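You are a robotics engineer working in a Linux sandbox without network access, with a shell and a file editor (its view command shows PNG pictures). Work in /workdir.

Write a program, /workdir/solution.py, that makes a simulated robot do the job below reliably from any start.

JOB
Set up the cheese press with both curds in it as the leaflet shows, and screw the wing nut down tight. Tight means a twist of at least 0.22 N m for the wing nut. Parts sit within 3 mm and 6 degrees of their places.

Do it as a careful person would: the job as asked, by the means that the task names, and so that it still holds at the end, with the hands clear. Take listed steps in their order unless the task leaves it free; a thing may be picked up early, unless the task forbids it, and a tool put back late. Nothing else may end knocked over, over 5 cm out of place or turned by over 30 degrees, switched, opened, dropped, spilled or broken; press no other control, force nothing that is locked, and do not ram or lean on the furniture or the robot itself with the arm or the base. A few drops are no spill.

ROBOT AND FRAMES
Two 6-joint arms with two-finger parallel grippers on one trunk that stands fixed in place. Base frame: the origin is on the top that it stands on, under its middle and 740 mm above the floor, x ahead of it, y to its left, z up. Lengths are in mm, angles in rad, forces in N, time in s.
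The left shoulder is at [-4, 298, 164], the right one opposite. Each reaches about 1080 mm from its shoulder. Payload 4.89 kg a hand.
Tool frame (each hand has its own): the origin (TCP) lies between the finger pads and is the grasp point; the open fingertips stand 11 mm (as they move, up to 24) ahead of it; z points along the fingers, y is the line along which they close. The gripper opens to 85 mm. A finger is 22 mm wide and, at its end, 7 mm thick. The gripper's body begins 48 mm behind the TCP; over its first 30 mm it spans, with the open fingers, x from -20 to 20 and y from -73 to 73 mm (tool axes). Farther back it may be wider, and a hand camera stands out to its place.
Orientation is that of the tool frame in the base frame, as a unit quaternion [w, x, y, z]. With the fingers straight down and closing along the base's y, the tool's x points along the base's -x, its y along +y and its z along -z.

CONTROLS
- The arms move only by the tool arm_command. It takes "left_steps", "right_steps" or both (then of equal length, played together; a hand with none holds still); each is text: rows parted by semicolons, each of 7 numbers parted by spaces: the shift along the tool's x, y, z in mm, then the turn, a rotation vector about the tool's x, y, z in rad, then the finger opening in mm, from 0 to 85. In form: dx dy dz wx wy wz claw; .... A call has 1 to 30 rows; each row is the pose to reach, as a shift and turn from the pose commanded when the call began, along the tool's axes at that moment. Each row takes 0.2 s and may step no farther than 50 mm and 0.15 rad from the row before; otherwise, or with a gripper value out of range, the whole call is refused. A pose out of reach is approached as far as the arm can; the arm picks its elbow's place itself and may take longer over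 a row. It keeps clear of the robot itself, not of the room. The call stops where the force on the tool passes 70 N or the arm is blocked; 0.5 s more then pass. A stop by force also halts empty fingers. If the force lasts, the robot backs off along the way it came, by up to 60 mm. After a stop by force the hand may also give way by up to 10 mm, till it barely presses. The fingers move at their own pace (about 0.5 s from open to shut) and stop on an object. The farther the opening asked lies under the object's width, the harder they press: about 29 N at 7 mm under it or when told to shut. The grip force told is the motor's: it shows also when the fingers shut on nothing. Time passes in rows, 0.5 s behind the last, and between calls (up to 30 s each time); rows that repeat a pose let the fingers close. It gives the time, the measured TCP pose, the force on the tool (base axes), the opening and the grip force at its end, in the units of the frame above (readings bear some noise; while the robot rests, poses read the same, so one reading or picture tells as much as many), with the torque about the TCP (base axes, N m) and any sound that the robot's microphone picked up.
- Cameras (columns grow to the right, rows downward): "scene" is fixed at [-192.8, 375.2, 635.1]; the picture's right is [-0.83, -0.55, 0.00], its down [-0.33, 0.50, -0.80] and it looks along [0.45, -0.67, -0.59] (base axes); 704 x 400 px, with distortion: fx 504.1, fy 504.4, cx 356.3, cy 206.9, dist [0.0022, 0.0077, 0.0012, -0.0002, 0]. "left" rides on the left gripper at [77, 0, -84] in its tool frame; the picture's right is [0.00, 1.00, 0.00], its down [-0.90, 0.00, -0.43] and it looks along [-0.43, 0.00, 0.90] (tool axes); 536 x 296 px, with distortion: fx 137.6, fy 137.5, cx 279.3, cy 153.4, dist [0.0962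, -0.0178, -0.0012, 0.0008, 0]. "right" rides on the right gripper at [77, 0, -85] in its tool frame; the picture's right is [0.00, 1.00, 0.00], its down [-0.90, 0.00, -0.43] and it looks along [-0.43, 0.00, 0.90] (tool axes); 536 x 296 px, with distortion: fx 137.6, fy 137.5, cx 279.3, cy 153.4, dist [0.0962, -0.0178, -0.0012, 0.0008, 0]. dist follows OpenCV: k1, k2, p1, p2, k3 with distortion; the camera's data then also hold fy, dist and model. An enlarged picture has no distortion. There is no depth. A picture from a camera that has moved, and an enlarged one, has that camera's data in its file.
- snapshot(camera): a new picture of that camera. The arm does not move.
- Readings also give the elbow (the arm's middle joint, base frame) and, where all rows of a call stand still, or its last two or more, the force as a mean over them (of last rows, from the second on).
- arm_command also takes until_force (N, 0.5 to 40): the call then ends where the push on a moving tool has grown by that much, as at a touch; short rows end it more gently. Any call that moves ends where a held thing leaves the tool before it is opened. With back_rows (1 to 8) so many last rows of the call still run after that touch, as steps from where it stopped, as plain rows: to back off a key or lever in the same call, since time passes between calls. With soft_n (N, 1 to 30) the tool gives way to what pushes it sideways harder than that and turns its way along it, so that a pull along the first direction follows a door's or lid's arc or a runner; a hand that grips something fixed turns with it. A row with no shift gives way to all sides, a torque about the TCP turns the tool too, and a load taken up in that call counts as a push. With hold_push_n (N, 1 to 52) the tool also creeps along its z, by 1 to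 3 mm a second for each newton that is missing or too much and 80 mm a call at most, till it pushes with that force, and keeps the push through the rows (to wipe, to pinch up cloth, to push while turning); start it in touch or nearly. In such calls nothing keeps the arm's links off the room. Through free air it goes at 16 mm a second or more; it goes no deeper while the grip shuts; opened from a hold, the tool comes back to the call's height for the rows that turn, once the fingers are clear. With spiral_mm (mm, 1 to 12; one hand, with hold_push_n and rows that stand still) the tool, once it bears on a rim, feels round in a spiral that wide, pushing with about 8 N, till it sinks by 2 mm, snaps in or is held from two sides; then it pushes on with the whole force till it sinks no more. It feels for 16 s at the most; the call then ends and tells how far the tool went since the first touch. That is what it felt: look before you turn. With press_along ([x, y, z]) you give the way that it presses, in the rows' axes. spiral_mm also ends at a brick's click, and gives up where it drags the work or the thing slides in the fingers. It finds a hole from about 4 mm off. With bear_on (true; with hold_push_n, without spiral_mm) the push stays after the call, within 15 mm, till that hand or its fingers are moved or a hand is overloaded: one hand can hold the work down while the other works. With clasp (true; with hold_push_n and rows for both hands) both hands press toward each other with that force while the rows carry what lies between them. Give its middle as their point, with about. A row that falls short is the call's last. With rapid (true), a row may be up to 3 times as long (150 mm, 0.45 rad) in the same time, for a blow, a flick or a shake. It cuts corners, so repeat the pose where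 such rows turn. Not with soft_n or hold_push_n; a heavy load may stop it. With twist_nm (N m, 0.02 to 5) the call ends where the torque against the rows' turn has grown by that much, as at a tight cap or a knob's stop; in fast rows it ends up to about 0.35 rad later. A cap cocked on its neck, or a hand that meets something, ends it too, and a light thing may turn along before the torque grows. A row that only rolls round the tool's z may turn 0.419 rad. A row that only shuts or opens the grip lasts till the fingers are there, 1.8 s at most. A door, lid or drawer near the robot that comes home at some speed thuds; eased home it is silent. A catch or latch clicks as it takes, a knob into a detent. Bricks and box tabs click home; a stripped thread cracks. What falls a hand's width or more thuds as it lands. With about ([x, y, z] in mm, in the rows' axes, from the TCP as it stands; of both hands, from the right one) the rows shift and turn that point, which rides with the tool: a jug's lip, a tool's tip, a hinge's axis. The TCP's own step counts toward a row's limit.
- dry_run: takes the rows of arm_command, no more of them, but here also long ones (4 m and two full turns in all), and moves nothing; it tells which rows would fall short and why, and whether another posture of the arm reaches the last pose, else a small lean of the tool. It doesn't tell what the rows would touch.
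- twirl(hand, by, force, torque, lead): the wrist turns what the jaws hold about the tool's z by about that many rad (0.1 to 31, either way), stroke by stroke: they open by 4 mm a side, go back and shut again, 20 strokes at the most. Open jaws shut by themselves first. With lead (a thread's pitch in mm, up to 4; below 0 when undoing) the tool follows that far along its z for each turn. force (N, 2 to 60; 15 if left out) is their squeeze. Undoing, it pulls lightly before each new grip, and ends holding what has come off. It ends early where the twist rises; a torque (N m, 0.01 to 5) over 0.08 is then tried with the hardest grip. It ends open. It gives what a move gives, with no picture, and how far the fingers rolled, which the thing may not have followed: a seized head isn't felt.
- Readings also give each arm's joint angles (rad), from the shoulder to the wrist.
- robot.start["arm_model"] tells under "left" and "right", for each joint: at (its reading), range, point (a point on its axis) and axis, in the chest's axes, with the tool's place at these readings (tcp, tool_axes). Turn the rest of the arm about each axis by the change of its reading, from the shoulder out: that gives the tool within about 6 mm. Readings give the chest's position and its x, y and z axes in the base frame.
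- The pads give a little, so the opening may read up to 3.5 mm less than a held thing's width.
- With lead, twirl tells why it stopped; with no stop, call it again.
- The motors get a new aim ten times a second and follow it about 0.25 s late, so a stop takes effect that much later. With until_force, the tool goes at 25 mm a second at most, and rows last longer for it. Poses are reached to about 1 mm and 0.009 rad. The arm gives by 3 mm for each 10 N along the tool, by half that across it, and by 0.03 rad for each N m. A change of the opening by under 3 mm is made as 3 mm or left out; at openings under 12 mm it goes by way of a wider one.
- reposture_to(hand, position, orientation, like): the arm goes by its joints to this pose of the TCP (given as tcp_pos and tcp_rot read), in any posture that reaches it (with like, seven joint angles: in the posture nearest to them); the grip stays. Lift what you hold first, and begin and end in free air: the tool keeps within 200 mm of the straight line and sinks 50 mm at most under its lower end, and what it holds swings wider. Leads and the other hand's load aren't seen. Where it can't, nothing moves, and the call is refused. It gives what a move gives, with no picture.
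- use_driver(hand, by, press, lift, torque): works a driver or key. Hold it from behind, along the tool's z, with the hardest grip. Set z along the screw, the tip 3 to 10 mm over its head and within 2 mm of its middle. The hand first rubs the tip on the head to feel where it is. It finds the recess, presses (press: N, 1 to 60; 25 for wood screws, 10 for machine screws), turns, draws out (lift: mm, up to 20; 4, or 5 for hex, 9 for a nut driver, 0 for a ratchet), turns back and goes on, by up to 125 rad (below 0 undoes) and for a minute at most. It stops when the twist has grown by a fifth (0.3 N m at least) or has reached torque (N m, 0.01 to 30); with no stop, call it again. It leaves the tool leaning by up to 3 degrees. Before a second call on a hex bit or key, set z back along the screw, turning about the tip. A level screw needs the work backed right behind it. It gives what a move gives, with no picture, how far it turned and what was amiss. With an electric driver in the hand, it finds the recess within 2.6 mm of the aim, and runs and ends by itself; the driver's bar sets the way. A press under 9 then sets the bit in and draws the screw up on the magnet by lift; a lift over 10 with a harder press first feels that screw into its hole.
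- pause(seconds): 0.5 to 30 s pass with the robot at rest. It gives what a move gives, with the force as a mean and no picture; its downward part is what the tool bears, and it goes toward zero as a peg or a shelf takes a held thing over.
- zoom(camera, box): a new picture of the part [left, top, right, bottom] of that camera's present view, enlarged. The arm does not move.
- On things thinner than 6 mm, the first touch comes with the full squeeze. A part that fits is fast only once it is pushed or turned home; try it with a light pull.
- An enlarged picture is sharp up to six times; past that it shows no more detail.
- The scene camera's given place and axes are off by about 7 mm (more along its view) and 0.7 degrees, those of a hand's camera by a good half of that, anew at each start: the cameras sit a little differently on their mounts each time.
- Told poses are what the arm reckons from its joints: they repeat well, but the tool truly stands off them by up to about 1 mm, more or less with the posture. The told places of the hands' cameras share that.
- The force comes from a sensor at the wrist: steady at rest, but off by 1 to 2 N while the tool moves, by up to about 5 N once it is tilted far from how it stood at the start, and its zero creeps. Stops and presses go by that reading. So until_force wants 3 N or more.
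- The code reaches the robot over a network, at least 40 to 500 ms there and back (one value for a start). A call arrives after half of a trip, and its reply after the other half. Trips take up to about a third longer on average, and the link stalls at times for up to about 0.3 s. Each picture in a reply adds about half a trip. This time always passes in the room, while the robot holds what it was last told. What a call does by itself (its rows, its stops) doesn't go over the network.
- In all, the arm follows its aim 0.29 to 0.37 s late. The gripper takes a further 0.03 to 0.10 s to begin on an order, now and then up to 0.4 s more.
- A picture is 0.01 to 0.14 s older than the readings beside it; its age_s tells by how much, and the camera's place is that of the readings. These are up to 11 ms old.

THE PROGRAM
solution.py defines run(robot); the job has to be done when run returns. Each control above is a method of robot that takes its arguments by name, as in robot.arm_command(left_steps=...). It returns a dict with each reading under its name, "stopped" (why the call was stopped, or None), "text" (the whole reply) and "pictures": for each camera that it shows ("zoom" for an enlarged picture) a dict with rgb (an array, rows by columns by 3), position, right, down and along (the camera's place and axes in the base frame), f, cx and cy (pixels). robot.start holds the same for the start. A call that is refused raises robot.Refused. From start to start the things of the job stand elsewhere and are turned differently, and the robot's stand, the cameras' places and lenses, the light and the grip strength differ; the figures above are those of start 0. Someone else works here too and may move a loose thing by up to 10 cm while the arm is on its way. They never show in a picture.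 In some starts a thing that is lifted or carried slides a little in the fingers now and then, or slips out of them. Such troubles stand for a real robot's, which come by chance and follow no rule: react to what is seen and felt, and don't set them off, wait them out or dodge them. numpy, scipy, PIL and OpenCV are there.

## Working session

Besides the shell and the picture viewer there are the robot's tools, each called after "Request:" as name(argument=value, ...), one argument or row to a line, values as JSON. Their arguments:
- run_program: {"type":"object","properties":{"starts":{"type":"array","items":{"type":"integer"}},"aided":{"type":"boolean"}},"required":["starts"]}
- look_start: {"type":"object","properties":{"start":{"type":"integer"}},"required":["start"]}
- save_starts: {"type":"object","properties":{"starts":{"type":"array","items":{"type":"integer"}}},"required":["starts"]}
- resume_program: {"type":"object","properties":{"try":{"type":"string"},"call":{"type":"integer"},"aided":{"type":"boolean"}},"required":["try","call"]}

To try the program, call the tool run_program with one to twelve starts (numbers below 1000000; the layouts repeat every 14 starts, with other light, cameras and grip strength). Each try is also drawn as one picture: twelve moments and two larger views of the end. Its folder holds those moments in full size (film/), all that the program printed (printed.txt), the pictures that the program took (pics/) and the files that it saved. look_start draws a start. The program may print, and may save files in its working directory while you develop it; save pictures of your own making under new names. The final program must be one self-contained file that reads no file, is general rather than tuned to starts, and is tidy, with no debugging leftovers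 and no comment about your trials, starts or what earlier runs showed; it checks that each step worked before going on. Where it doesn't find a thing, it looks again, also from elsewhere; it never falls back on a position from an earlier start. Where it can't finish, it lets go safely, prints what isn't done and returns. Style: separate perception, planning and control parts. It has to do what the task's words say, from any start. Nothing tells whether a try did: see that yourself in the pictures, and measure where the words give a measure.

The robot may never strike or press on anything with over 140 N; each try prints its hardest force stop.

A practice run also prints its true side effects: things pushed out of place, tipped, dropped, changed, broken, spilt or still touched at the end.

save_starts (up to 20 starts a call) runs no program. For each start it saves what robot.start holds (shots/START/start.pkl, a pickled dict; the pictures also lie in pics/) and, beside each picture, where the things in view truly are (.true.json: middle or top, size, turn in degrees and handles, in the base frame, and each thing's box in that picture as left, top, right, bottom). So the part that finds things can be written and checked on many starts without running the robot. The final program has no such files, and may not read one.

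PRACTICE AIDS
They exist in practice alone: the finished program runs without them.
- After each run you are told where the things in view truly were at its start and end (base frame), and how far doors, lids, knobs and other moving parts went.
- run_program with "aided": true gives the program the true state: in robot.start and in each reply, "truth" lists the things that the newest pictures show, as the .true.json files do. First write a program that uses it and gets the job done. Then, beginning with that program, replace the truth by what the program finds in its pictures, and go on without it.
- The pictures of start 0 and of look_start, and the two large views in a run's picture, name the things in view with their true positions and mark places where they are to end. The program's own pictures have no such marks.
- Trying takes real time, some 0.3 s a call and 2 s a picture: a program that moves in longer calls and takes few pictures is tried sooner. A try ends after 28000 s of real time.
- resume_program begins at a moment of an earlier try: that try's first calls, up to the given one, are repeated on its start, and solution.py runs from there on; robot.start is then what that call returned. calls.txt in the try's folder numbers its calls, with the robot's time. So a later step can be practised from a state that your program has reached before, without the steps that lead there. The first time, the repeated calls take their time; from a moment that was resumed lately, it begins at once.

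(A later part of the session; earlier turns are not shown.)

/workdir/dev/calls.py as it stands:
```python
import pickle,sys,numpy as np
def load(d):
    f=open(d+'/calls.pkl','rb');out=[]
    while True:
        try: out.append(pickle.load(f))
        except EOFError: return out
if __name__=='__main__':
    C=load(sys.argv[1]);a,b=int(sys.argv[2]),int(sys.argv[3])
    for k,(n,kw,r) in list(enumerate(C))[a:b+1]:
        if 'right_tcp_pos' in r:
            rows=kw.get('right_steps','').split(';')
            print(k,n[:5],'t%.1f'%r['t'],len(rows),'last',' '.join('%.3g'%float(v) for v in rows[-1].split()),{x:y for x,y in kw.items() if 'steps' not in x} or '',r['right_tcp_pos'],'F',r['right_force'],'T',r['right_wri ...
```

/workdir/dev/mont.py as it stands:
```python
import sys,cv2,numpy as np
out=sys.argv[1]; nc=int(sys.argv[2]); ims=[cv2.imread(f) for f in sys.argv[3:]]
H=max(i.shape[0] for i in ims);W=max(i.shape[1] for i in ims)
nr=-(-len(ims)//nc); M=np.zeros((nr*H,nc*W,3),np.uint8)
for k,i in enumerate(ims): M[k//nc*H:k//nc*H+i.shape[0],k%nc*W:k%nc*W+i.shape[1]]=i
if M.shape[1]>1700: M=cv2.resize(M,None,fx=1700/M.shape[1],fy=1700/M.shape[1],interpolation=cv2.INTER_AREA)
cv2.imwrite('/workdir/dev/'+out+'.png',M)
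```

```bash
cd /workdir; cat src/s1b_scan.py
```

```text
# Colours as View.tints has them, less the table's: redness, blueness and brightness; then the leeway in hue.
COLOURS = {PRESS: (0.49, -0.38, -0.15, 0.13), PAN: (0.19, 0.09, -0.05, 0.16), MOULD: (0.20, 0.09, 0.25, 0.10),
           CURD: (0.23, 0.04, 0.65, 0.13), FOLLOWER: (0.40, -0.21, 0.05, 0.12), BAR: (0.46, -0.40, -0.55, 0.18),
           SPRING: (0.87, 0.00, -0.60, 0.30), WASHER: (0.30, 0.03, -0.05, 0.14), NUT: (0.40, -0.70, -0.60, 0.35),
           SLATE: (0.14, 0.19, 0.05, 0.08), PEG_BLOCK: (0.30, -0.12, -0.05, 0.10)}
PEG_TOP = 20.0   # where the washer waits
# The turns by which parts fall over.
FALLS = {MOULD: [Y * PI / 2], CURD: [Y * PI / 2], SPRING: [Y * PI / 2], FOLLOWER: [Y * 2.046, -Y * 2.046],
         NUT: [side * X * lean for lean in (2.12, PI / 2) for side in (1, -1)]}
CELL = 2.5
FOUND = 0.32   # the least agreement with the pictures at which a part counts as seen
ZENITH = np.array([0.1, 0.1, 1e5])


def table_colour(views):
    tints = np.vstack([view.tints[::4, ::4].reshape(-1, 3) for view in views])
    colour = np.median(tints[(tints[:, 0] < -0.07) & (tints[:, 1] < 0.02)], axis=0)
    return np.median(tints[length(tints[:, :2] - colour[:2]) < 0.12], axis=0)


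def is_table(tints):
    """Whether colours, less the table's, show the bare table."""
    return length(tints[..., :2]) < 0.125 - 0.04 * tints[..., 2].clip(-1.5, 0)


def likeness(shape, tints):
    *colour, leeway = COLOURS[shape]
    return np.exp(-0.5 * length((tints - np.float32(colour)) / np.float32([leeway, leeway, 0.7])) ** 2)


def face(shape, pose, eye):
    """Points on the side of a part that the eye sees, a little inside its outline."""
    points = shape.cloud[::len(shape.cloud) // 400 + 1]
    local_eye = apply(inverse(pose), eye)
    points = points[~shape.solid.hides(points, local_eye, -0.3)]
    depth = shape.solid.distance(points - 1.5 * unit(local_eye - points))
    return apply(pose, points[depth <= np.median(depth) + 0.1])


def surface_tints(part, views, table, screens=()):
    tints = [np.zeros((0, 3))]
    for view in views:
        points = face(part.shape, part.pose, view.eye)
        tints.append(view.tints[view.sample(points[view.sees(points, screens)])[0]] - table)
    return np.vstack(tints)


def right_way_up(mould, views, screens):
    """A mould's outline is the same both ways up, but its open end is lit more unevenly. Returns its pose."""
    def openness(pose):
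        points = apply(pose, np.vstack([ring(radius, MOULD.height)[0] for radius in (10, 20, 27.5)]))
        total = 0.0
        for view in views:
            seen = view.sees(points, screens)
            if seen.mean() > 0.7 and unit(view.eye - points.mean(axis=0)) @ pose[:3, 2] > 0.2:
                brightness = view.tints[view.sample(points[seen])[0]][:, 2]
                total += np.ptp(np.percentile(brightness, [8, 92])) - 0.33
        return total

    return max((mould.pose, MOULD.upended(mould.pose)), key=openness)


def on_table(shape):
    """The slack of a part that stands on the table."""
    return [5, 5, 0.4, 0, 0, 0.05 if shape.period else 0]


def above_table(part):
    """The part's pose, raised if it was measured to reach into the table."""
    return shift(z=max(-part.underside, 0)) @ part.pose


def stances(shape):
    """The ways in which a loose part may rest."""
    poses = [np.eye(4), shift(z=PEG_TOP)] if shape is WASHER else [np.eye(4)]
    for tipped in map(turn, FALLS.get(shape, ())):
        cloud = apply(tipped, shape.cloud)
        poses.append(shift(*-cloud.mean(axis=0)[:2], -cloud[:, 2].min()) @ tipped)
    return poses


def kindred_stances(part):
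    """The ways to rest at the part's place that are tipped to the same side as it is."""
    frame = placed([*part.cloud.mean(axis=0)[:2], 0], yaw_of(part.pose))
    return [frame @ stance for stance in stances(part.shape) if stance[2, :2] @ part.pose[2, :2] > 0.5]


def likely_poses(part):
    """Poses worth trying for a part: a nut may have turned about its own axis, or lie on its hub or its wings."""
    if part.shape is not NUT:
        return [part.pose]
    rolled = [part.pose @ turn(Z * angle) for angle in (0, 0.35, -0.35, 0.75)]
    return rolled + [pose @ turn(Z * angle) for pose in kindred_stances(part) for angle in (0, 0.33, -0.33)]


class Scan:
    """The table as a set of views shows it, on a grid of cells."""

    def __init__(self, views, table, least=FOUND):
        self.views, self.table, self.least = views, table, least
        x, y = np.meshgrid(np.arange(-120, 740, CELL), np.arange(-800, 340, CELL))
        self.cells = np.dstack([x, y, 0 * x])
        self.levels = {}
        self.bare = ndimage.binary_opening(self.shows_table(self.cells) > 0, np.ones((3, 3)))
        patches, _ = ndimage.label(self.bare)
        main = patches == np.bincount(patches[self.bare], minlength=2).argmax()
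        self.corners = cv2.boxPoints(cv2.minAreaRect(self.cells[main][:, :2].astype(np.float32)))
        self.top = self.region(self.corners)

    def region(self, points, grow=0.0):
        """The cells under the hull of the points."""
        mask = np.zeros(self.cells.shape[:2], np.uint8)
        corners = np.rint((points[:, :2] - self.cells[0, 0, :2]) / CELL).astype(np.int32)
        cv2.fillConvexPoly(mask, cv2.convexHull(corners), 1)
        return ndimage.distance_transform_edt(1 - mask) * CELL <= grow if mask.any() else mask > 0

    def shows_table(self, points):
        """How many views see the bare table through each point."""
        count = 0
        for view in self.views:
            index, seen = view.sample(points)
            count += seen & ndimage.binary_erosion(is_table(view.tints - self.table), np.ones((3, 3)))[index]
        return count

    def level(self, z):
        """For each cell at that height: the edge that the views agree on, with its angle doubled, and the colour."""
        if z not in self.levels:
            edges, tints, count = 0, 0, 0
            for view in self.views:
                pixels = view.project(self.cells + Z * z).astype(np.float32)
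                seen, tint, dx, dy = (cv2.remap(image, pixels, None, cv2.INTER_NEAREST)
                                      for image in (view.open, view.tints, *view.slopes))
                by_y, by_x = np.gradient(pixels, axis=(0, 1))
                along = by_x + 1j * by_y
                doubled = ((dx * along[..., :1] + dy * along[..., 1:]) ** 2).sum(axis=2)
                clear = np.maximum(np.sqrt((dx * dx + dy * dy).sum(axis=2)) - 1.5 * view.grain, 0)
                edges += seen * doubled / (abs(doubled) + 1e-12) * clear / (clear + 0.02)
                tints += seen[..., None] * (tint - self.table)
                count += seen.astype(np.float32)
            self.levels[z] = edges / (count + 1), tints / np.maximum(count, 1)[..., None]
        return self.levels[z]

    @staticmethod
    def gather(layer, points, weights):
        """For each cell, the weighted mean of layer(z) over the points, taken as offsets from the cell."""
        steps = np.rint(points[:, :2] / CELL).astype(int)
        reach, heights = abs(steps).max(), 8 * np.rint(points[:, 2] / 8).astype(int)
        total = 0
        for z in np.unique(heights):
            kernel = np.zeros((2 * reach + 1,) * 2, np.float32)
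            np.add.at(kernel, tuple((steps[heights == z] + reach).T[::-1]), weights[heights == z])
            total += cv2.filter2D(np.ascontiguousarray(layer(z)), -1, kernel, borderType=cv2.BORDER_CONSTANT)
        return total / len(points)

    def guesses(self, shape, stance, allowed, count):
        """The poses in that stance whose outline and colour from above match best, with their scores."""
        colour = functools.lru_cache(maxsize=None)(lambda z: likeness(shape, self.level(z)[1]))
        yaws = np.arange(0, PI if lean_of(stance) else shape.period or 0.01, np.clip(9 / shape.radius, 0.1, 0.4))
        eye = apply(inverse(stance), ZENITH)
        points, tangents = shape.outline(eye)
        points, tangents = apply(stance, points), tangents @ stance[:3, :3].T
        level = (points[:, 2] > 3) & (points[:, 2] < 70) & (abs(tangents[:, 2]) < 0.8)
        top = face(shape, stance, ZENITH)
        top = top[top[:, 2] < 70]
        low, high = top.min(axis=0) - 9, top.max(axis=0) + 9
        border = np.vstack([side for side, _ in rectangle(*(high - low)[:2] / 2, np.median(top[:, 2]))])
        patch = np.vstack([top, border + (low + high) * [0.5, 0.5, 0]])
        contrast = np.r_[np.full(len(top), 1 / len(top)), np.full(len(border), -1 / len(border))] * len(patch)
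        scores = []
        for yaw in yaws:
            doubled = -np.exp(2j * (np.arctan2(tangents[level, 1], tangents[level, 0]) + yaw))
            outline = apply(turn(Z * yaw), points[level])
            scores.append(self.gather(lambda z: self.level(z)[0].real, outline, doubled.real)
                          + self.gather(lambda z: self.level(z)[0].imag, outline, doubled.imag)
                          + 0.6 * self.gather(colour, apply(turn(Z * yaw), patch), contrast))
        best, turned = np.max(scores, axis=0) * allowed, np.argmax(scores, axis=0)
        found = []
        for _ in range(count):
            cell = np.unravel_index(best.argmax(), best.shape)
            found.append((best[cell], placed(self.cells[cell], yaws[turned[cell]]) @ stance))
            best[length(self.cells - self.cells[cell]) < min(shape.radius, 30)] = 0
        return found

    def calibrate(self):
        """Correct the camera's mount roughly, from the parts that are found even without that."""
        parts = [Part(shape, pose) for shape, count in ((PRESS, 1), (PAN, 1), (MOULD, 2))
                 for _, pose in self.guesses(shape, np.eye(4), self.top, count)]
        calibrate(self.views[0].mount, [(part, self.views, on_table(part.shape)) for part in parts])

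    def verify(self, shape, pose, screens, askew=False):
        """Fit a guess to the views. Returns how well outline and colour agree, and the part."""
        screens = [(solid, place) for solid, place in screens if flat_gap(place, pose) < 170]
        spin = min(3 / shape.radius, 0.2) if shape.period or lean_of(pose) > 0.5 else 0
        rise = 0.5 if shape in (PRESS, SLATE, PEG_BLOCK) else 4
        fitted, quality = fit(shape, pose, self.views, [2.5, 2.5, rise, 0, 0, spin], screens=screens)
        if askew or shape is CURD or (shape is NUT and lean_of(pose) > 0.5):
            tilt = min(4 / shape.radius, 0.12)
            leaning, better = fit(shape, fitted, self.views, [2.5, 2.5, 3, tilt, tilt, 3 * spin], screens=screens)
            if better > quality + 0.04:
                fitted, quality = leaning, better
        part = Part(shape, fitted)
        if shape is MOULD:
            part.pose = right_way_up(part, self.views, screens)
        tints = surface_tints(part, self.views, self.table, screens)
        if not len(tints) or part.underside < -6:
            return 0.0, part
        return quality * np.sqrt(np.median(likeness(shape, tints))), Part(shape, above_table(part))

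    def find_press(self, before=None, riders=()):
        """The press's pose, or None. riders are the parts that were on it when it stood at the pose before."""
        poses = [pose for _, pose in self.guesses(PRESS, np.eye(4), self.top, 3)]
        if before is not None:
            poses = [before, *(placed(pose[:3, 3], yaw_of(before) + wrapped(yaw_of(pose) - yaw_of(before), PI))
                               for pose in poses)]
        fits = [self.verify(PRESS, pose, [(part.shape.solid, pose @ inverse(before) @ part.pose) for part in riders])
                for pose in poses]
        log("find", "press", fits)
        merit, press = max(fits, key=lambda entry: entry[0])
        return press.pose if merit > FOUND else None

    def find(self, shape, count, known, hints=()):
        """Up to count parts of that shape, apart from the known ones. hints are further poses to try."""
        allowed, screens = self.top.copy(), [part.screen for part in known]
        for part in known:
            if part.shape not in (SLATE, PEG_BLOCK):
                allowed &= ~self.region(part.cloud, 5)
        guesses = [guess for stance in stances(shape) for guess in self.guesses(shape, stance, allowed, count + 2)]
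        least = 0.6 * max(score for score, _ in guesses)
        fits = [self.verify(shape, pose, screens) for score, pose in guesses if score > least]
        fits += [self.verify(shape, pose, screens, askew=True) for pose in hints]
        log("find", shape.name, fits)
        found = []
        for merit, part in sorted(fits, key=lambda entry: -entry[0]):
            if merit > self.least and all(length(part.middle - other.middle) > 1.6 * shape.radius for other in found):
                found.append(part)
        return found[:count]

    def clutter(self, known, robot):
        """Points on whatever else stands on the table, as tall as the views leave room for.

        robot is the capsules that stand on the table.
        """
        suspect = self.top & ~self.bare
        for part in known:
            suspect &= ~self.region(part.cloud, 7)
        points = self.cells[suspect]
        screens = [part.screen for part in known]
        seen = sum(view.sample(points)[1] & ~hidden(points, view.eye, screens, 4.0) for view in self.views)
        suspect[suspect] = (seen > 0) & (capsule_distance(points + 10 * Z, robot) > 25)
        suspect = ndimage.binary_dilation(ndimage.binary_opening(suspect, np.ones((4, 4))))[::3, ::3]
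        columns = self.cells[::3, ::3][suspect][:, None] + np.arange(4, 290, 8.0)[:, None] * Z
        filled = np.logical_and.accumulate(self.shows_table(columns) == 0, axis=1)
        heights = np.zeros(suspect.shape, int)
        heights[suspect] = filled.sum(axis=1)
        buried = ndimage.minimum_filter(heights, 3)[suspect] - 1
        return columns[filled & (np.arange(filled.shape[1]) >= buried[:, None])]
```

```bash
cd /workdir/dev; sed -n 150,305p ../src/s0_geometry.py; cat > v6.py <<'EOF'
import glob,re,numpy as np
from calls import load
for d in sorted(glob.glob('../runs/03[018]_*')):
    try: L=open(d+'/log.txt').read().split('\n');C=load(d)
    except Exception: continue
    out=[]
    for l in L:
        m=re.match(r'\[#(\d+)\] load whey pan \[.*?\] \[\s*(\S+)',l)
        if m:
            k=int(m[1])
            while 'right_grip_force' not in C[k][2]: k-=1
            out.append('%s(w%.1f)'%(m[2],C[k][2]['right_grip_width']));F=C[k][2]['right_grip_force']
    g=[r['right_grip_force'] for n,kw,r in C if 60<r.get('right_grip_width',0)<67 and r['right_grip_force']>8]
    print(d[-11:],'F pan %.1f mould %.1f'%(F,np.median(g) if g else 0),' '.join(out))
EOF
python3 v6.py
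```

```text
            grid = np.stack(np.meshgrid(*map(span, low, high)), axis=-1).reshape(-1, 3)
            points.append(grid[((grid == low) | (grid == high)).any(axis=1)])
        for x, y, bore, radius, z0, z1 in self.tubes:
            for r, z in itertools.product(span(bore, radius), span(z0, z1)):
                if r == radius or z in (z0, z1):
                    points.append(ring(r, z, x, y, count=int(2 * PI * r / spacing) + 3)[0])
        return np.vstack(points)


def ring(radius, z, x=0.0, y=0.0, count=None):
    """Points and tangents along a level circle."""
    angle = np.linspace(0, 2 * PI, count or int(np.clip(2.5 * radius, 24, 56)), endpoint=False)
    cos, sin, zero = np.cos(angle), np.sin(angle), np.zeros_like(angle)
    return np.c_[x + radius * cos, y + radius * sin, z + zero], np.c_[-sin, cos, zero]


def line(start, end, count=None):
    start, end = np.array(start, float), np.array(end, float)
    count = count or int(np.clip(1.6 * np.sqrt(length(end - start)), 3, 24))
    share = (np.arange(count)[:, None] + 0.5) / count
    return start + share * (end - start), np.tile(unit(end - start), (count, 1))


def rectangle(half_x, half_y, z):
    corners = [(half_x, half_y, z), (-half_x, half_y, z), (-half_x, -half_y, z), (half_x, -half_y, z)]
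    return [line(corners[k - 1], corners[k]) for k in range(4)]


def block(half_x, half_y, z0, z1):
    uprights = [line((sx * half_x, sy * half_y, z0), (sx * half_x, sy * half_y, z1))
                for sx in (-1, 1) for sy in (-1, 1)]
    return rectangle(half_x, half_y, z0) + rectangle(half_x, half_y, z1) + uprights


class Shape:
    """A part in its own frame: it stands on z = 0 and its long side lies along x.

    edges are its sharp edges, posts its upright cylinders (radius, z0, z1), whose outline depends
    on the eye. It looks the same again after a turn by period; 0 means that it is round. A
    reversible part is the same upside down.
    """

    def __init__(self, name, solid, edges, posts=(), period=0.0, reversible=False):
        self.name, self.solid, self.posts, self.period, self.reversible = name, solid, posts, period, reversible
        self.points = np.vstack([points for points, _ in edges])
        self.tangents = np.vstack([tangents for _, tangents in edges])
        self.cloud = solid.surface(5.0)
        self.height = self.cloud[:, 2].max()
        self.radius = length(self.cloud[:, :2]).max()
        self.scale = np.ones(3)

    def squeezed(self, width):
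        """The same shape, with its outline pressed to that width along y."""
        shape = copy.copy(self)
        shape.scale = np.array([1, width / (2 * self.radius), 1])
        return shape

    def upended(self, pose):
        """The pose with the shape's top and bottom swapped."""
        return pose @ shift(z=self.height) @ turn(Y * PI)

    def guises(self, pose):
        """All poses that put the shape where this one does."""
        if not self.period and lean_of(pose) > 0.02:
            pose = pose @ turn(Z * np.arctan2(pose[2, 1], pose[2, 0]))
        return [end @ turn(Z * spin) for end in (pose, self.upended(pose))[:1 + self.reversible]
                for spin in np.arange(0, 2 * PI - 0.01, self.period or PI / 12)]

    def outline(self, eye):
        """The edge points and their tangents that an eye at that place sees."""
        edges, eye = [(self.points, self.tangents)], eye / self.scale
        bearing, away = np.arctan2(eye[1], eye[0]), length(eye[:2])
        for radius, z0, z1 in self.posts:
            if away > 1.2 * radius:
                for side in bearing + np.array([-1, 1]) * np.arccos(radius / away):
                    x, y = radius * np.cos(side), radius * np.sin(side)
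                    edges.append(line((x, y, z0), (x, y, z1), int(3 * np.sqrt(z1 - z0))))
        points, tangents = (np.vstack(column) for column in zip(*edges))
        seen = ~self.solid.hides(points, eye, -0.12)
        return points[seen] * self.scale, unit(tangents[seen] * self.scale)


def wing_edges():
    profile = [(9, 2.2), (15.3, 5), (21.8, 13.5), (21.2, 19.5), (18.5, 22), (13, 22), (9, 13)]
    return [line((end * x0, side, z0), (end * x1, side, z1))
            for end in (-1, 1) for side in (-2.4, 2.4)
            for (x0, z0), (x1, z1) in zip(profile, profile[1:])]


BOARD_TOP, RAIL_TOP, ROD_TOP, ROD_RADIUS, PITCH = 24.0, 30.0, 180.0, 4.0, 1.25
PAN_FLOOR, MOULD_FLOOR, SEAT_OFFSET, FOLLOWER_SHOULDER = 4.0, 3.0, 52.0, 44.0

PRESS = Shape("press base",
              Solid([(-110, 110, -55, 55, 0, BOARD_TOP), (-70, 70, 43, 51, BOARD_TOP, RAIL_TOP),
                     (-70, 70, -51, -43, BOARD_TOP, RAIL_TOP)], [(0, 0, 0, ROD_RADIUS, BOARD_TOP, ROD_TOP - 1)]),
              block(110, 55, 0, BOARD_TOP) + [ring(3.05, ROD_TOP)]
              + [line((-70, y, RAIL_TOP), (70, y, RAIL_TOP)) for y in (-51, -43, 43, 51)],
              [(ROD_RADIUS, BOARD_TOP + 8, ROD_TOP - 2)], PI)
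ROD_END = Shape("rod", Solid(tubes=[(0, 0, 0, ROD_RADIUS, -40, -1.8), (0, 0, 0, 3.05, -2, 0)]),
                [ring(3.05, 0, count=32), ring(ROD_RADIUS, -1.8, count=32)], [(ROD_RADIUS, -40, -2)])
PAN = Shape("whey pan",
            Solid([(-94, 94, -42, 42, 0, PAN_FLOOR), (-94, 94, 40, 42, 0, 16), (-94, 94, -42, -40, 0, 16),
                   (92, 94, -42, 42, 0, 16), (-94, -92, -42, 42, 0, 16)],
                  [(side * SEAT_OFFSET, 0, 34.5, 36.5, 0, 10) for side in (-1, 1)]),
            block(94, 42, 0, 16) + rectangle(92, 40, 16) + [ring(4.75, PAN_FLOOR, count=32)]
            + [ring(radius, 10, side * SEAT_OFFSET, count=32) for side in (-1, 1) for radius in (34.5, 36.5)],
            period=PI)
MOULD = Shape("cheese mould", Solid(tubes=[(0, 0, 29.5, 32.5, 0, 62), (0, 0, 0, 32.5, 0, MOULD_FLOOR)]),
              [ring(32.5, 62), ring(29.5, 62), ring(32.5, 0)], [(32.5, 0, 62)])
CURD = Shape("curd", Solid(tubes=[(0, 0, 0, 27.4, 4, 38), (0, 0, 0, 24.4, 0, 42)]),
             [ring(24.4, 42), ring(27.4, 38), ring(27.4, 4), ring(24.4, 0)], [(27.4, 4, 38)], reversible=True)
FOLLOWER = Shape("follower",
                 Solid(tubes=[(0, 0, 0, 28.5, 0, 10), (0, 0, 0, 11, 10, FOLLOWER_SHOULDER),
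                              (0, 0, 0, 3.9, FOLLOWER_SHOULDER, 51), (0, 0, 0, 2.3, 51, 54)]),
                 [ring(28.5, 0), ring(28.5, 10), ring(11, 10), ring(11, FOLLOWER_SHOULDER), ring(2.3, 54, count=10)],
                 [(11, 10, FOLLOWER_SHOULDER), (3.9, FOLLOWER_SHOULDER, 50)])
BAR = Shape("crossbar", Solid([(-80, 80, -15, 15, 0, 16)]),
            block(80, 15, 0, 16) + [ring(4.7, 16)] + [ring(5.3, 16, side * SEAT_OFFSET) for side in (-1, 1)],
            period=PI, reversible=True)
SPRING = Shape("spring", Solid(tubes=[(0, 0, 6.2, 9.4, 1, 29), (0, 0, 7.3, 8.3, 0, 30)]),
               [ring(9.4, 29), ring(6.2, 29), ring(9.4, 1), ring(6.2, 1)], [(9.4, 1, 29)], reversible=True)
WASHER = Shape("washer", Solid(tubes=[(0, 0, 4.5, 14, 0, 4)]),
               [ring(14, 4, count=48), ring(4.5, 4), ring(14, 0)], reversible=True)
NUT = Shape("wing nut",
            Solid([(end * x0, end * x1, -2.3, 2.3, z0, z1) for end in (-1, 1)
                   for x0, x1, z0, z1 in ((8, 15, 5, 13), (13, 21, 13, 21.7), (10.5, 18, 9, 17))],
                  [(0, 0, 4.2, 9, 0, 11)]),
            [ring(9, 11, count=36), ring(4.2, 11), ring(9, 0)] + wing_edges(), [(9, 0, 11)], PI)
PEG_BLOCK = Shape("peg block", Solid([(-50, 50, -22, 22, 0, 10)]), block(50, 22, 0, 10), period=PI)
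SLATE = Shape("slate", Solid([(-78, 78, -36, 36, 0, 8)]), block(78, 36, 0, 8), period=PI)

OPEN = 85.0


def finger_reach(opening):
    """How far the fingertips stand ahead of the TCP: they swing on links as they close."""
    return np.sqrt(57.15 ** 2 - (opening / 2 - 4.9) ** 2) - 32.3


@functools.lru_cache(maxsize=None)
def gripper(opening):
    """Solids in the tool frame: the fingertips, the rest of the hand, and what the camera sees of it."""
    half, tip = opening / 2, finger_reach(opening)

    def pairs(*finger):
        return [(-x, x, side * max(half + y0, 0), side * min(half + y1, 73), z0, z1)
                for side in (-1, 1) for x, y0, y1, z0, z1 in finger]

    tips = pairs((11, 0, 7, tip - 38, tip), (7.5, 7, 13, tip - 40, tip - 6))
    links = pairs((15, 0, 16, tip - 50, tip - 38), (15, 0, 33, tip - 62, tip - 44), (20, -8, 42, -62, tip - 61))
    body = [(-20, 20, -73, 73, -100, -52), (-59, -30, -20, 20, -125, -82),
            (62, 102, -20, 20, -122, -82), (30, 70, -12, 12, -125, -104)]
    return Solid(tips), Solid(links + body, [(0, 0, 0, 39, -160, -98)]), Solid(tips + links + body[:1])


@dataclass(eq=False)Traceback (most recent call last):
  File "/workdir/dev/v6.py", line 14, in <module>
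    print(d[-11:],'F pan %.1f mould %.1f'%(F,np.median(g) if g else 0),' '.join(out))
                                           ^
NameError: name 'F' is not defined
```

```bash
cd /workdir/dev; ls ../runs/038_start92/pics | sed -n 1,200p | tr '\n' ' ' | cut -c1-900; python3 mont.py out 2 ../runs/038_start92/v051_load_pan.jpg ../runs/038_start92/v100_load_pan.jpg
```

```text
000_left.json 000_left.png 000_right.json 000_right.png 000_scene.json 000_scene.png 007_zoom.json 007_zoom.png 009_zoom.json 009_zoom.png 012_zoom.json 012_zoom.png 014_zoom.json 014_zoom.png 017_zoom.json 017_zoom.png 019_zoom.json 019_zoom.png 022_zoom.json 022_zoom.png 024_zoom.json 024_zoom.png 027_zoom.json 027_zoom.png 029_zoom.json 029_zoom.png 032_zoom.json 032_zoom.png 034_zoom.json 034_zoom.png 037_zoom.json 037_zoom.png 039_zoom.json 039_zoom.png 042_zoom.json 042_zoom.png 044_zoom.json 044_zoom.png 047_zoom.json 047_zoom.png 049_zoom.json 049_zoom.png 052_zoom.json 052_zoom.png 054_zoom.json 054_zoom.png 057_zoom.json 057_zoom.png 059_zoom.json 059_zoom.png 064_zoom.json 064_zoom.png 066_zoom.json 066_zoom.png 072_zoom.json 072_zoom.png 074_zoom.json 074_zoom.png 076_zoom.json 076_zoom.png 079_zoom.json 079_zoom.png 081_zoom.json 081_zoom.png 083_zoom.json 083_zoom.png 086_z
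```

View /workdir/dev/out.png

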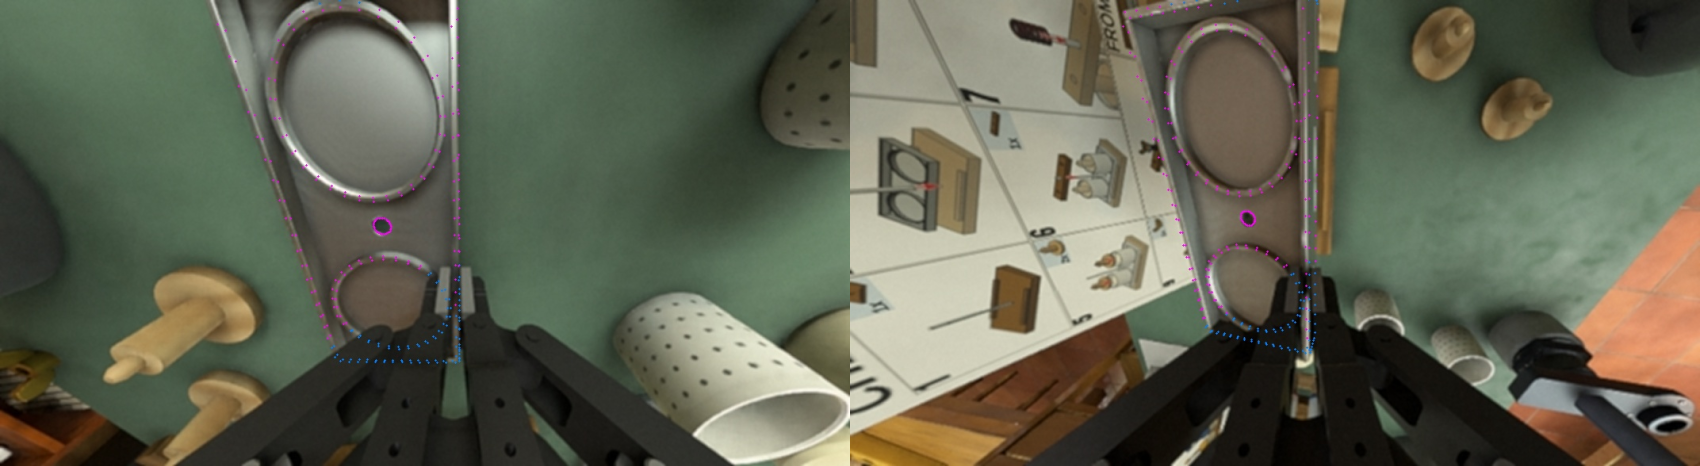

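```bash
cd /workdir/dev; cat > v6.py <<'EOF'
import glob,re,numpy as np
from calls import load
for d in sorted(glob.glob('../runs/02[89]_*')+glob.glob('../runs/03[018]_*')):
    try: L=open(d+'/log.txt').read().split('\n');C=load(d)
    except Exception: continue
    out=[];F=0
    for l in L:
        m=re.match(r'\[#(\d+)\] grasp whey pan .*point=\((.*?)\)',l)
        if m: out.append('|'+m[2].replace(' ',''))
        m=re.match(r'\[#(\d+)\] load whey pan \[.*?\] \[\s*(\S+)',l)
        if m:
            k=int(m[1])
            while 'right_grip_force' not in C[k][2]: k-=1
            out.append('%s(w%.1f z%.1f)'%(m[2],C[k][2]['right_grip_width'],C[k][2]['right_tcp_pos'][2]));F=C[k][2]['right_grip_force']
    g=[r['right_grip_force'] for n,kw,r in C if 60<r.get('right_grip_width',0)<67 and r['right_grip_force']>8]
    if F: print(d[-11:],'F pan %.1f mould %.1f'%(F,np.median(g) if g else 0),' '.join(out))
EOF
python3 v6.py
```

```text
028_start58 F pan 16.6 mould 20.5 |30,41,13 1.23(w2.7 z35.0) 3.17(w3.1 z50.4) 1.95(w3.1 z227.9)
028_start59 F pan 23.2 mould 21.8 |30,41,13 1.42(w2.9 z35.6) 2.38(w3.2 z51.2) 2.74(w3.2 z227.8)
028_start60 F pan 37.2 mould 24.9 |0,-41,12 0.36(w2.7 z36.5) -2.95(w3.3 z52.3) -0.89(w3.3 z54.2) |30,-41,13 -0.37(w2.7 z34.1) -1.82(w3.3 z50.8) -0.01(w3.3 z49.6) |30,-41,13 -0.15(w2.7 z33.8) -0.27(w2.7 z49.6) |30,-41,13 0.36(w2.7 z33.9) -1.19(w2.7 z49.8) -0.94(w3.3 z226.9)
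028_start61 F pan 20.4 mould 23.5 |30,41,13 0.52(w2.9 z34.5) 2.12(w3.1 z50.1) 1.2(w3.1 z227.5)
028_start62 F pan 17.8 mould 21.3 |30,-41,13 -0.71(w2.7 z34.5) -2.78(w3.2 z50.0) -1.58(w3.2 z228.8)
028_start63 F pan 36.7 mould 32.0 |30,-41,13 -0.14(w2.7 z34.6) -1.66(w3.2 z50.4) -0.84(w3.2 z227.4)
028_start64 F pan 32.7 mould 36.0 |30,41,13 -0.03(w2.7 z34.8) 2.42(w3.3 z50.4) 1.72(w3.3 z227.4) 2.86(w3.3 z230.4) 1.39(w3.3 z228.7)
028_start65 F pan 23.7 mould 18.5 |30,41,13 1.1(w2.8 z34.5) 1.63(w3.2 z50.4) |30,-41,13 -0.56(w2.8 z34.4) -1.84(w3.2 z49.8) -0.39(w3.2 z227.7)
028_start66 F pan 19.3 mould 22.3 |30,-41,13 -1.15(w2.9 z34.8) -3.2(w3.2 z48.6) -4.43(w3.2 z228.0) -2.34(w3.6 z231.0) -1.09(w3.6 z228.5) -4.78(w4.0 z231.4) -0.89(w4.0 z229.2)
028_start67 F pan 23.8 mould 19.3 |30,-41,13 -0.47(w2.9 z34.3) -2.29(w3.2 z49.7) -0.71(w3.2 z226.6)
028_start68 F pan 31.7 mould 35.0 |30,41,13 0.56(w2.8 z34.6) 1.54(w3.1 z50.0) 0.55(w3.1 z228.2)
028_start70 F pan 40.7 mould 38.8 |30,41,13 0.91(w2.8 z34.2) 0.64(w2.8 z48.9) -0.02(w3.2 z228.2) -0.52(w2.8 z229.4) 0.44(w2.8 z226.7) -0.48(w2.8 z229.3) 0.31(w2.8 z227.7) 0.95(w3.2 z229.7) -0.06(w3.2 z227.8) -1.26(w2.8 z230.0) 0.03(w3.2 z46.3) |30,-41,13 -0.52(w2.8 z34.2) -0.97(w2.8 z49.6) -1.67(w3.2 z228.7) 0.38(w2.8 z229.2) -0.08(w3.2 z228.4) -1.81(w3.2 z229.2) 0.15(w3.2 z227.5) -0.86(w3.2 z229.4) 0.53(w3.2 z227.9) 0.35(w3.2 z229.4) 0.19(w3.2 z46.8) |30,-41,13 -0.64(w2.8 z34.3) -1.06(w2.8 z49.8) -0.38(w3.2 z228.7) -0.68(w3.2 z230.9) 0.06(w3.2 z229.7) 0.33(w3.2 z231.9) 0.03(w3.2 z229.7) -1.24(w3.2 z232.9) 0.21(w3.2 z230.7) 1.82(w2.8 z231.2) -0.61(w3.2 z47.8) |30,-41,13 -0.41(w2.8 z34.3) -1.(w2.8 z50.3) -0.49(w3.2 z228.8) -0.51(w3.2 z231.2) -0.08(w3.2 z229.4) 1.17(w2.8 z231.4) -0.31(w3.2 z229.2) -2.76(w3.2 z232.2) 0.23(w3.2 z230.3) 2.23(w2.8 z231.6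) -0.47(w3.2 z48.3) |30,-41,13 -0.16(w2.8 z34.3) -0.91(w2.8 z50.0) -0.42(w3.2 z227.9) 0.61(w2.8 z230.5) -0.33(w3.2 z228.9) -0.9(w3.2 z231.6) -0.01(w3.2 z229.8)
031_start71 F pan 24.6 mould 27.8 |30,41,13 0.28(w2.7 z35.3) 2.44(w3.1 z51.1) 2.62(w3.1 z228.9)
031_start72 F pan 39.3 mould 29.9 |30,41,13 0.69(w2.7 z35.8) 1.41(w3.2 z51.6) 0.58(w3.2 z229.1)
031_start73 F pan 35.4 mould 38.8 |30,41,13 1.05(w2.8 z35.2) 2.36(w3.2 z51.6) 2.59(w3.2 z227.6)
031_start74 F pan 33.0 mould 29.5 |0,-41,12 -0.23(w2.8 z36.2) -2.97(w3.1 z52.0) -1.08(w3.1 z50.5) |30,-41,13 -0.96(w2.8 z35.7) -2.32(w3.1 z51.4) -1.79(w3.1 z229.5)
031_start75 F pan 24.9 mould 19.4 |30,41,13 -0.03(w2.9 z35.8) 4.85(w3.3 z51.4) 3.1(w3.3 z229.5)
031_start76 F pan 21.8 mould 25.2 |30,-41,13 0.17(w2.8 z34.9) -4.42(w3.1 z51.2) -2.06(w3.1 z228.1)
031_start77 F pan 37.2 mould 27.6 |30,-41,13 -0.07(w2.8 z35.2) -2.56(w3.2 z50.8) -1.25(w3.2 z230.0)
031_start78 F pan 24.9 mould 26.8 |30,41,13 0.3(w2.9 z35.4) 3.93(w3.1 z51.3) 1.23(w3.1 z229.4)
031_start79 F pan 39.0 mould 30.5 |30,41,13 0.59(w2.8 z35.7) 2.07(w3.2 z51.1) 0.69(w3.2 z228.1)
031_start80 F pan 33.9 mould 29.5 |30,-41,13 -0.99(w2.9 z35.3) |30,-41,13 -0.58(w2.9 z35.5) -2.52(w3.2 z51.2) -1.21(w3.2 z229.3)
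031_start81 F pan 23.4 mould 18.9 |30,-41,13 -0.45(w2.8 z35.4) -3.95(w3.2 z51.5) -1.22(w3.2 z228.8)
031_start82 F pan 20.4 mould 24.1 |30,41,13 1.03(w2.9 z35.4) 3.55(w3.2 z51.3) 1.1(w3.2 z229.2)
038_start85 F pan 26.6 mould 23.2 |30,-41,13 -0.74(w2.8 z35.4) -4.16(w3.2 z51.5) -1.69(w3.2 z228.6)
038_start86 F pan 23.0 mould 26.1 |30,41,13 0.97(w2.7 z35.0) 3.06(w3.0 z51.1) 1.5(w3.0 z228.0)
038_start87 F pan 16.7 mould 20.3 |30,41,13 2.(w2.8 z35.3) 3.03(w3.2 z51.2) 4.04(w3.7 z227.1)
038_start88 F pan 40.3 mould 27.1 |0,-41,12 0.21(w2.7 z37.9) -3.32(w3.2 z53.8) -1.38(w3.2 z55.6) |30,-41,13 -1.39(w2.7 z35.6) |30,-41,13 -1.36(w2.7 z35.5) -0.26(w2.7 z51.4) -1.05(w3.2 z228.3)
038_start89 F pan 38.5 mould 41.9 |30,41,13 0.49(w2.8 z35.1) 1.84(w3.2 z50.9) 0.85(w3.2 z228.9)
038_start90 F pan 38.8 mould 38.6 |30,-41,13 -0.21(w2.8 z35.2) -1.89(w3.2 z50.8) -1.12(w3.2 z228.3)
038_start91 F pan 19.9 mould 18.8 |30,-41,13 -0.35(w2.8 z35.0) -4.51(w3.2 z51.1) -3.27(w3.2 z228.2)
038_start92 F pan 16.9 mould 0.0 |30,41,13 0.87(w2.8 z35.7) 8.14(w3.2 z51.8) |30,41,13 0.45(w2.8 z35.1) 5.81(w3.2 z51.4) 8.(w4.1 z228.4)
038_start93 F pan 22.0 mould 25.3 |30,41,13 0.71(w2.7 z35.1) 3.77(w3.1 z51.3) 1.7(w3.1 z228.9)
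038_start94 F pan 33.4 mould 29.6 |30,-41,13 -0.97(w2.7 z35.5) -3.81(w3.1 z51.7) -2.17(w3.1 z229.6)
038_start95 F pan 39.9 mould 34.2 |30,-41,13 -0.6(w2.7 z35.2) -1.58(w2.7 z50.5) -0.64(w3.3 z228.6) -3.69(w3.3 z230.8) 0.12(w3.3 z228.8)
038_start96 F pan 20.8 mould 24.3 |30,41,13 1.15(w2.8 z35.1) 3.07(w3.2 z50.9) 1.06(w3.2 z227.5)
```

```bash
cd /workdir/dev; awk -F'[#\\]]' '($2>=118 && $2<=150)||($2>=178 && $2<=210)' ../runs/038_start90/log.txt | cut -c1-170 | grep -v "stock\|find [^c]\|t="; python3 calls.py ../runs/038_start90 123 133; python3 calls.py ../runs/038_start90 183 192;  python3 calls.py ../runs/038_start91 207 215; awk -F'[#\\]]' '($2>=135 && $2<=150)' ../runs/038_start95/log.txt | cut -c1-170 | grep -v "stock\|find [^c]\|t="; python3 mont.py out 2 ../runs/038_start90/v12[0-9]_load_curd.jpg ../runs/038_start90/v137_load_curd.jpg ../runs/038_start95/v147_load_curd.jpg
```

```text
[#118] refit cheese mould 2 [ 0.22  0.18 -0.17] -0.00 0.15 0.68
[#118] confirm [ 0.3   0.19 -0.17] True
[#118] built cheese mould
[#123] refit curd 2 [ 0.26 -0.36 -0.57] 0.00 0.00 0.79
[#127] held [ 2.49 -0.24 -1.59] [0.03 1.3  0.01] 0.70
[#127] load curd [ 0.66 -0.24  0.44] [0.03 1.3  0.01] -2.44 0.70 0.71
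[#129] held [-0.43 -0.02  0.12] [ 0.01 -0.47  0.01] 0.70
[#129] load curd [-0.26 -0.03  0.12] [ 0.01 -0.47  0.01] -2.44 0.70 0.70
[#134] refit cheese mould 2 [-0.04 -0.09 -0.29] 0.00 0.00 0.71
[#137] slid [28.65 -0.33  6.  ] [0.03 1.66 0.08] 0.62
[#137] load curd [28.04 -0.34  6.01] [0.03 1.66 0.08] -2.44 0.62 0.62
[#141] lowered False [0.14 0.17 0.22] [-0.2  0.2  0.1]
[#149] refit curd 2 [ 0.2  -0.08 -0.71] 0.00 0.85 0.30
[#149] trouble
[#179] find curd 0.72@[524, 43, 21] 0.71@[319, 80, 22] 0.28@[319, 76, 28] 0.26@[396, -135, 42]
[#179] find crossbar 0.69@[422, -437, 8]
[#183] refit curd 2 [ 0.35 -0.44 -0.77] 0.00 0.00 0.81
[#187] held [ 1.83  0.18 -0.9 ] [-0.    0.97 -0.02] 0.73
[#187] load curd [0.6  0.18 0.4 ] [-0.    0.97 -0.02] -1.57 0.73 0.75
[#189] held [-0.44  0.    0.18] [ 0.   -0.46 -0.01] 0.73
[#189] load curd [-0.27  0.    0.18] [ 0.   -0.46 -0.01] -1.57 0.73 0.73
[#194] refit cheese mould 2 [ 0.09 -1.09 -0.53] 0.00 0.00 0.71
[#197] slid [28.88  0.24  5.33] [ 0.16  1.52 -0.03] 0.62
[#197] load curd [28.33  0.18  5.34] [ 0.16  1.52 -0.03] -1.57 0.62 0.62
[#200] lowered False [ 0.03  0.89 -0.37] [-0.3  0.1 -0.1]
[#208] refit curd 2 [4.3  1.08 0.19] -0.02 2.67 0.30
[#208] trouble
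124 arm_c t276.7 4 last 0.149 -0.393 9.8 -0.00017 -0.00067 0.00064 76  [520.5, 47.1, 85.1] F [-0.3, 0.5, 0.3] T [-0.08, -0.05, -0.01] w 77.6 0.0 
125 arm_c t279.4 10 last 0.1 0.0367 35 -0.00012 -0.00051 0.0006 76 {'until_force': 4.0} [520.4, 47.1, 50.7] F [-0.2, 0.4, -0.1] T [-0.09, -0.03, -0.01] w 77.6 0.1 
126 arm_c t280.7 2 last 0 0 0 0 0 0 49.7  [520.7, 46.8, 51.3] F [-0.2, 0.6, 2.0] T [-0.1, -0.03, -0.01] w 50.0 2.3 
128 arm_c t282.6 5 last 0 0 -16 0 0 0 49.7  [520.5, 47.0, 65.9] F [-0.1, 0.6, -1.7] T [-0.1, 0.0, -0.03] w 50.0 1.2 
130 arm_c t285.3 11 last 125 125 -90.3 0.00259 -0.012 0.291 49.7  [451.6, 9.1, 148.4] F [-0.1, 0.2, -0.1] T [-0.04, 0.03, -0.01] w 49.6 0.1 stopped in row 6 (
131 arm_c t287.3 7 last 78.8 59 -9.21 -0.00381 -0.00114 0.161 49.7  [367.0, -41.3, 156.7] F [0.0, 0.6, -0.4] T [-0.1, -0.01, -0.03] w 49.6 0.0 
133 arm_c t290.4 11 last 35.3 -150 0.553 -0.00371 -0.00118 0.00192 49.7  [475.7, -150.3, 155.9] F [-0.1, 0.0, 0.4] T [0.0, -0.01, 0.0] w 49.6 0.2 
184 arm_c t399.0 4 last 0.269 -0.292 10.5 -0.00014 -2e-05 7e-05 76  [524.7, 42.9, 85.3] F [-0.4, 0.4, 0.0] T [-0.07, -0.07, -0.01] w 76.4 0.1 
185 arm_c t401.6 10 last 0.0429 0.0542 35 -5e-05 5e-05 0.00012 76 {'until_force': 4.0} [524.7, 43.0, 50.4] F [-0.6, 0.6, 0.1] T [-0.11, -0.09, 0.0] w 76.4 0.1 
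186 arm_c t402.9 2 last 0 0 0 0 0 0 49.7  [524.6, 43.0, 50.6] F [-0.4, 0.9, 1.9] T [-0.11, -0.05, 0.0] w 50.0 2.1 
188 arm_c t404.8 5 last 0 0 -16 0 0 0 49.7  [524.3, 42.9, 66.1] F [-0.7, 0.2, -1.1] T [-0.03, -0.09, -0.02] w 50.0 2.0 
190 arm_c t407.1 11 last 121 131 -89.3 0.0013 -0.00889 0.29 49.7  [507.9, 34.8, 132.2] F [-0.5, 0.4, -0.4] T [-0.07, -0.05, -0.01] w 49.6 0.1 stopped in row 5 (
191 arm_c t409.6 9 last 112 114 -23.9 -0.00081 -0.0054 0.263 49.7  [366.8, -40.4, 155.4] F [-0.3, 0.5, 0.1] T [-0.09, -0.04, -0.02] w 49.6 0.1 
207 arm_c t444.4 4 last -0.191 -0.0723 9.98 6e-05 8e-05 0.00045 44  [270.6, -442.4, 82.1] F [0.6, 0.9, 1.1] T [-0.13, 0.03, 0.07] w 44.0 0.0 
208 arm_c t447.2 10 last -0.00665 0.0494 35 1e-05 0.00016 0.00038 44 {'until_force': 4.0} [262.4, -442.5, 48.0] F [0.3, 1.1, 1.3] T [-0.18, -0.01, 0.1] w 44.0 0.1 
209 arm_c t449.2 2 last 0 0 0 0 0 0 14  [262.4, -442.5, 48.0] F [0.4, 0.8, 1.6] T [-0.15, 0.0, 0.08] w 22.0 23.1 
211 arm_c t451.8 6 last -3.96 0 -15.5 0 0 0 14  [261.8, -442.0, 64.3] F [0.2, 1.4, 0.1] T [-0.19, 0.02, 0.06] w 22.0 23.1 
214 arm_c t455.5 26 last 176 -189 -136 -0.511 0.00389 -2.04 14  [263.0, -441.5, 182.9] F [0.3, 0.9, 0.5] T [-0.13, -0.01, 0.02] w 13.6 0.0 stopped in row 5 (
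215 arm_c t457.8 7 last -6 0.063 -24.3 0 0 0 14  [263.0, -441.6, 207.7] F [0.2, 1.2, 0.4] T [-0.18, 0.01, 0.05] w 13.6 0.1 
[#138] refit cheese mould 2 [ 0.11  0.41 -0.28] 0.00 0.13 0.65
[#138] confirm [ 0.17  0.45 -0.28] True
[#138] built cheese mould
[#142] refit curd 2 [ 0.   -0.63 -0.67] 0.00 0.00 0.40
[#147] slid [-27.38   0.1  -11.7 ] [  0.02 -51.94   0.08] 0.26
[#147] no grip [ 0.27 -0.11  0.06] 50.10 0.00
[#149] trouble[ WARN:0@0.020] global loadsave.cpp:275 findDecoder imread_('../runs/038_start95/v147_load_curd.jpg'): can't open/read file: check file path/integrity
Traceback (most recent call last):
  File "/workdir/dev/mont.py", line 3, in <module>
    H=max(i.shape[0] for i in ims);W=max(i.shape[1] for i in ims)
  File "/workdir/dev/mont.py", line 3, in <genexpr>
    H=max(i.shape[0] for i in ims);W=max(i.shape[1] for i in ims)
          ^^^^^^^
AttributeError: 'NoneType' object has no attribute 'shape'
```

View /workdir/dev/out.png

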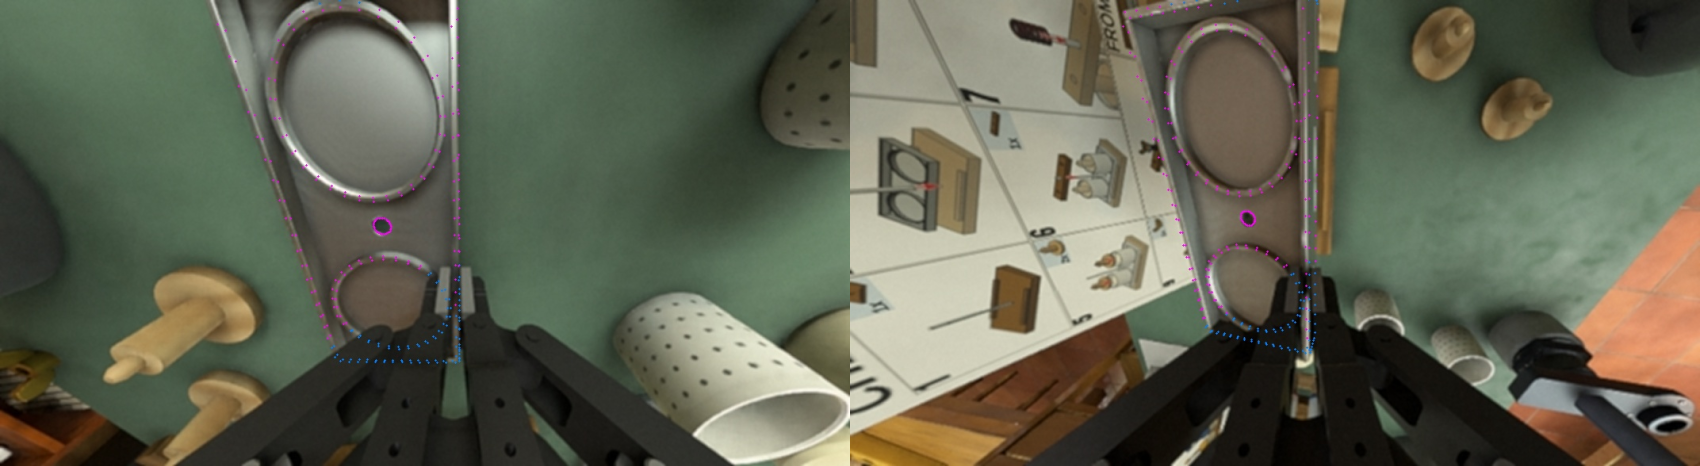

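```bash
cd /workdir/dev; python3 mont.py out 2 ../runs/038_start90/v129_load_curd.jpg ../runs/038_start90/v137_load_curd.jpg ; python3 - <<'EOF'
import cv2,numpy as np
a=cv2.imread('/workdir/dev/out.png');b=cv2.imread('/workdir/runs/038_start95/v142_refit_curd.jpg');b=cv2.resize(b,(a.shape[1],b.shape[0]*a.shape[1]//b.shape[1]))
cv2.imwrite('/workdir/dev/out.png',np.vstack([a,b]))
EOF
awk -F'[#\\]]' '($2>=149 && $2<=190)' ../runs/038_start95/log.txt | cut -c1-170 | grep  "curd" | grep -v stock;  awk -F'[#\\]]' '($2>=208 && $2<=260)' ../runs/038_start90/log.txt | cut -c1-170 | grep  "curd" | grep -v stock; cat slips.py | head -30
```

```text
[#179] find curd 0.66@[434, 87, 21] 0.64@[276, 78, 21] 0.33@[432, 84, 29] 0.24@[274, 73, 30]
[#179] grasp curd Hold(width=55, opening=76, point=(0, 0, 35), bite=5, cost=0.0, aside=0.0, heading=0.0) 0.00 0.78 True
[#183] refit curd 2 [ 0.2  -0.29 -0.77] 0.00 0.00 0.74
[#187] load curd [0.3  0.14 0.2 ] [-0.01  0.4  -0.  ] -2.03 0.70 0.71
[#189] load curd [ 0.11  0.   -0.22] [ 0.01 -0.01  0.  ] -2.03 0.75 0.75
[#208] refit curd 2 [4.3  1.08 0.19] -0.02 2.67 0.30
[#238] find curd 0.70@[528, 42, 22] 0.69@[319, 80, 21] 0.31@[527, 37, 28] 0.27@[316, 76, 30]
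[#238] grasp curd Hold(width=55, opening=76, point=(0, 0, 35), bite=5, cost=0.0, aside=0.0, heading=0.0) 0.00 1.22 True
[#242] refit curd 2 [ 0.28 -0.27 -1.19] 0.00 0.00 0.80
[#246] load curd [0.38 0.07 0.25] [0.05 1.24 0.01] -2.50 0.73 0.74
[#248] load curd [-0.35  0.    0.25] [ 0.02 -0.52  0.01] -2.50 0.70 0.70
[#254] load curd [-0.26 -0.    0.17] [ 0.05 -0.31  0.  ] -2.50 0.68 0.68
"""when do held parts leave the hand, and how do they end?"""
import sys,re,numpy as np
from calls import load
for d in sys.argv[1:]:
    try: C=load(d);L=open(d+'/log.txt').read().splitlines();P=open(d+'/printed.txt').read()
    except Exception: continue
    for m in re.finditer(r'Trouble: ([^\n]*(?:slipped|between the fingers|come along)[^\n]*)\n\[#(\d+)',P):
        k=int(m[2]);g=[l for l in L if '] grasp' in l and int(l[2:].split(']')[0])<=k]
        if not g or k>=len(C): continue
        name=g[-1].split('grasp ')[1].split(' Hold')[0];k0=int(g[-1][2:].split(']')[0])
        lift=[j for j in range(k0,k+1) if C[j][0]=='zoom' and j>k0+4][:1] or [k]
        press=[t for j in range(k,0,-1) for t in C[j][2].get('truth') or [] if t['name']=='press base'][:1]
        r=[C[j][2] for j in range(k,0,-1) if 'right_tcp_pos' in C[j][2]][0];p=np.array(r['right_tcp_pos'])
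        st=[l for l in L if '] stock' in l and int(l[2:].split(']')[0])>k][:1]
        print(d[-11:],'#%d'%k,name,'after %.1f s'%(r['t']-C[lift[0]-1][2].get('t',0)),'z %.0f'%p[2],'to rod %.0f'%np.hypot(*(p[:2]-press[0]['centre'][:2])) if press else '',re.findall(r"\('%s', (\[[^\]]*\], \d+)"%name,st[0]) if st else '')
```

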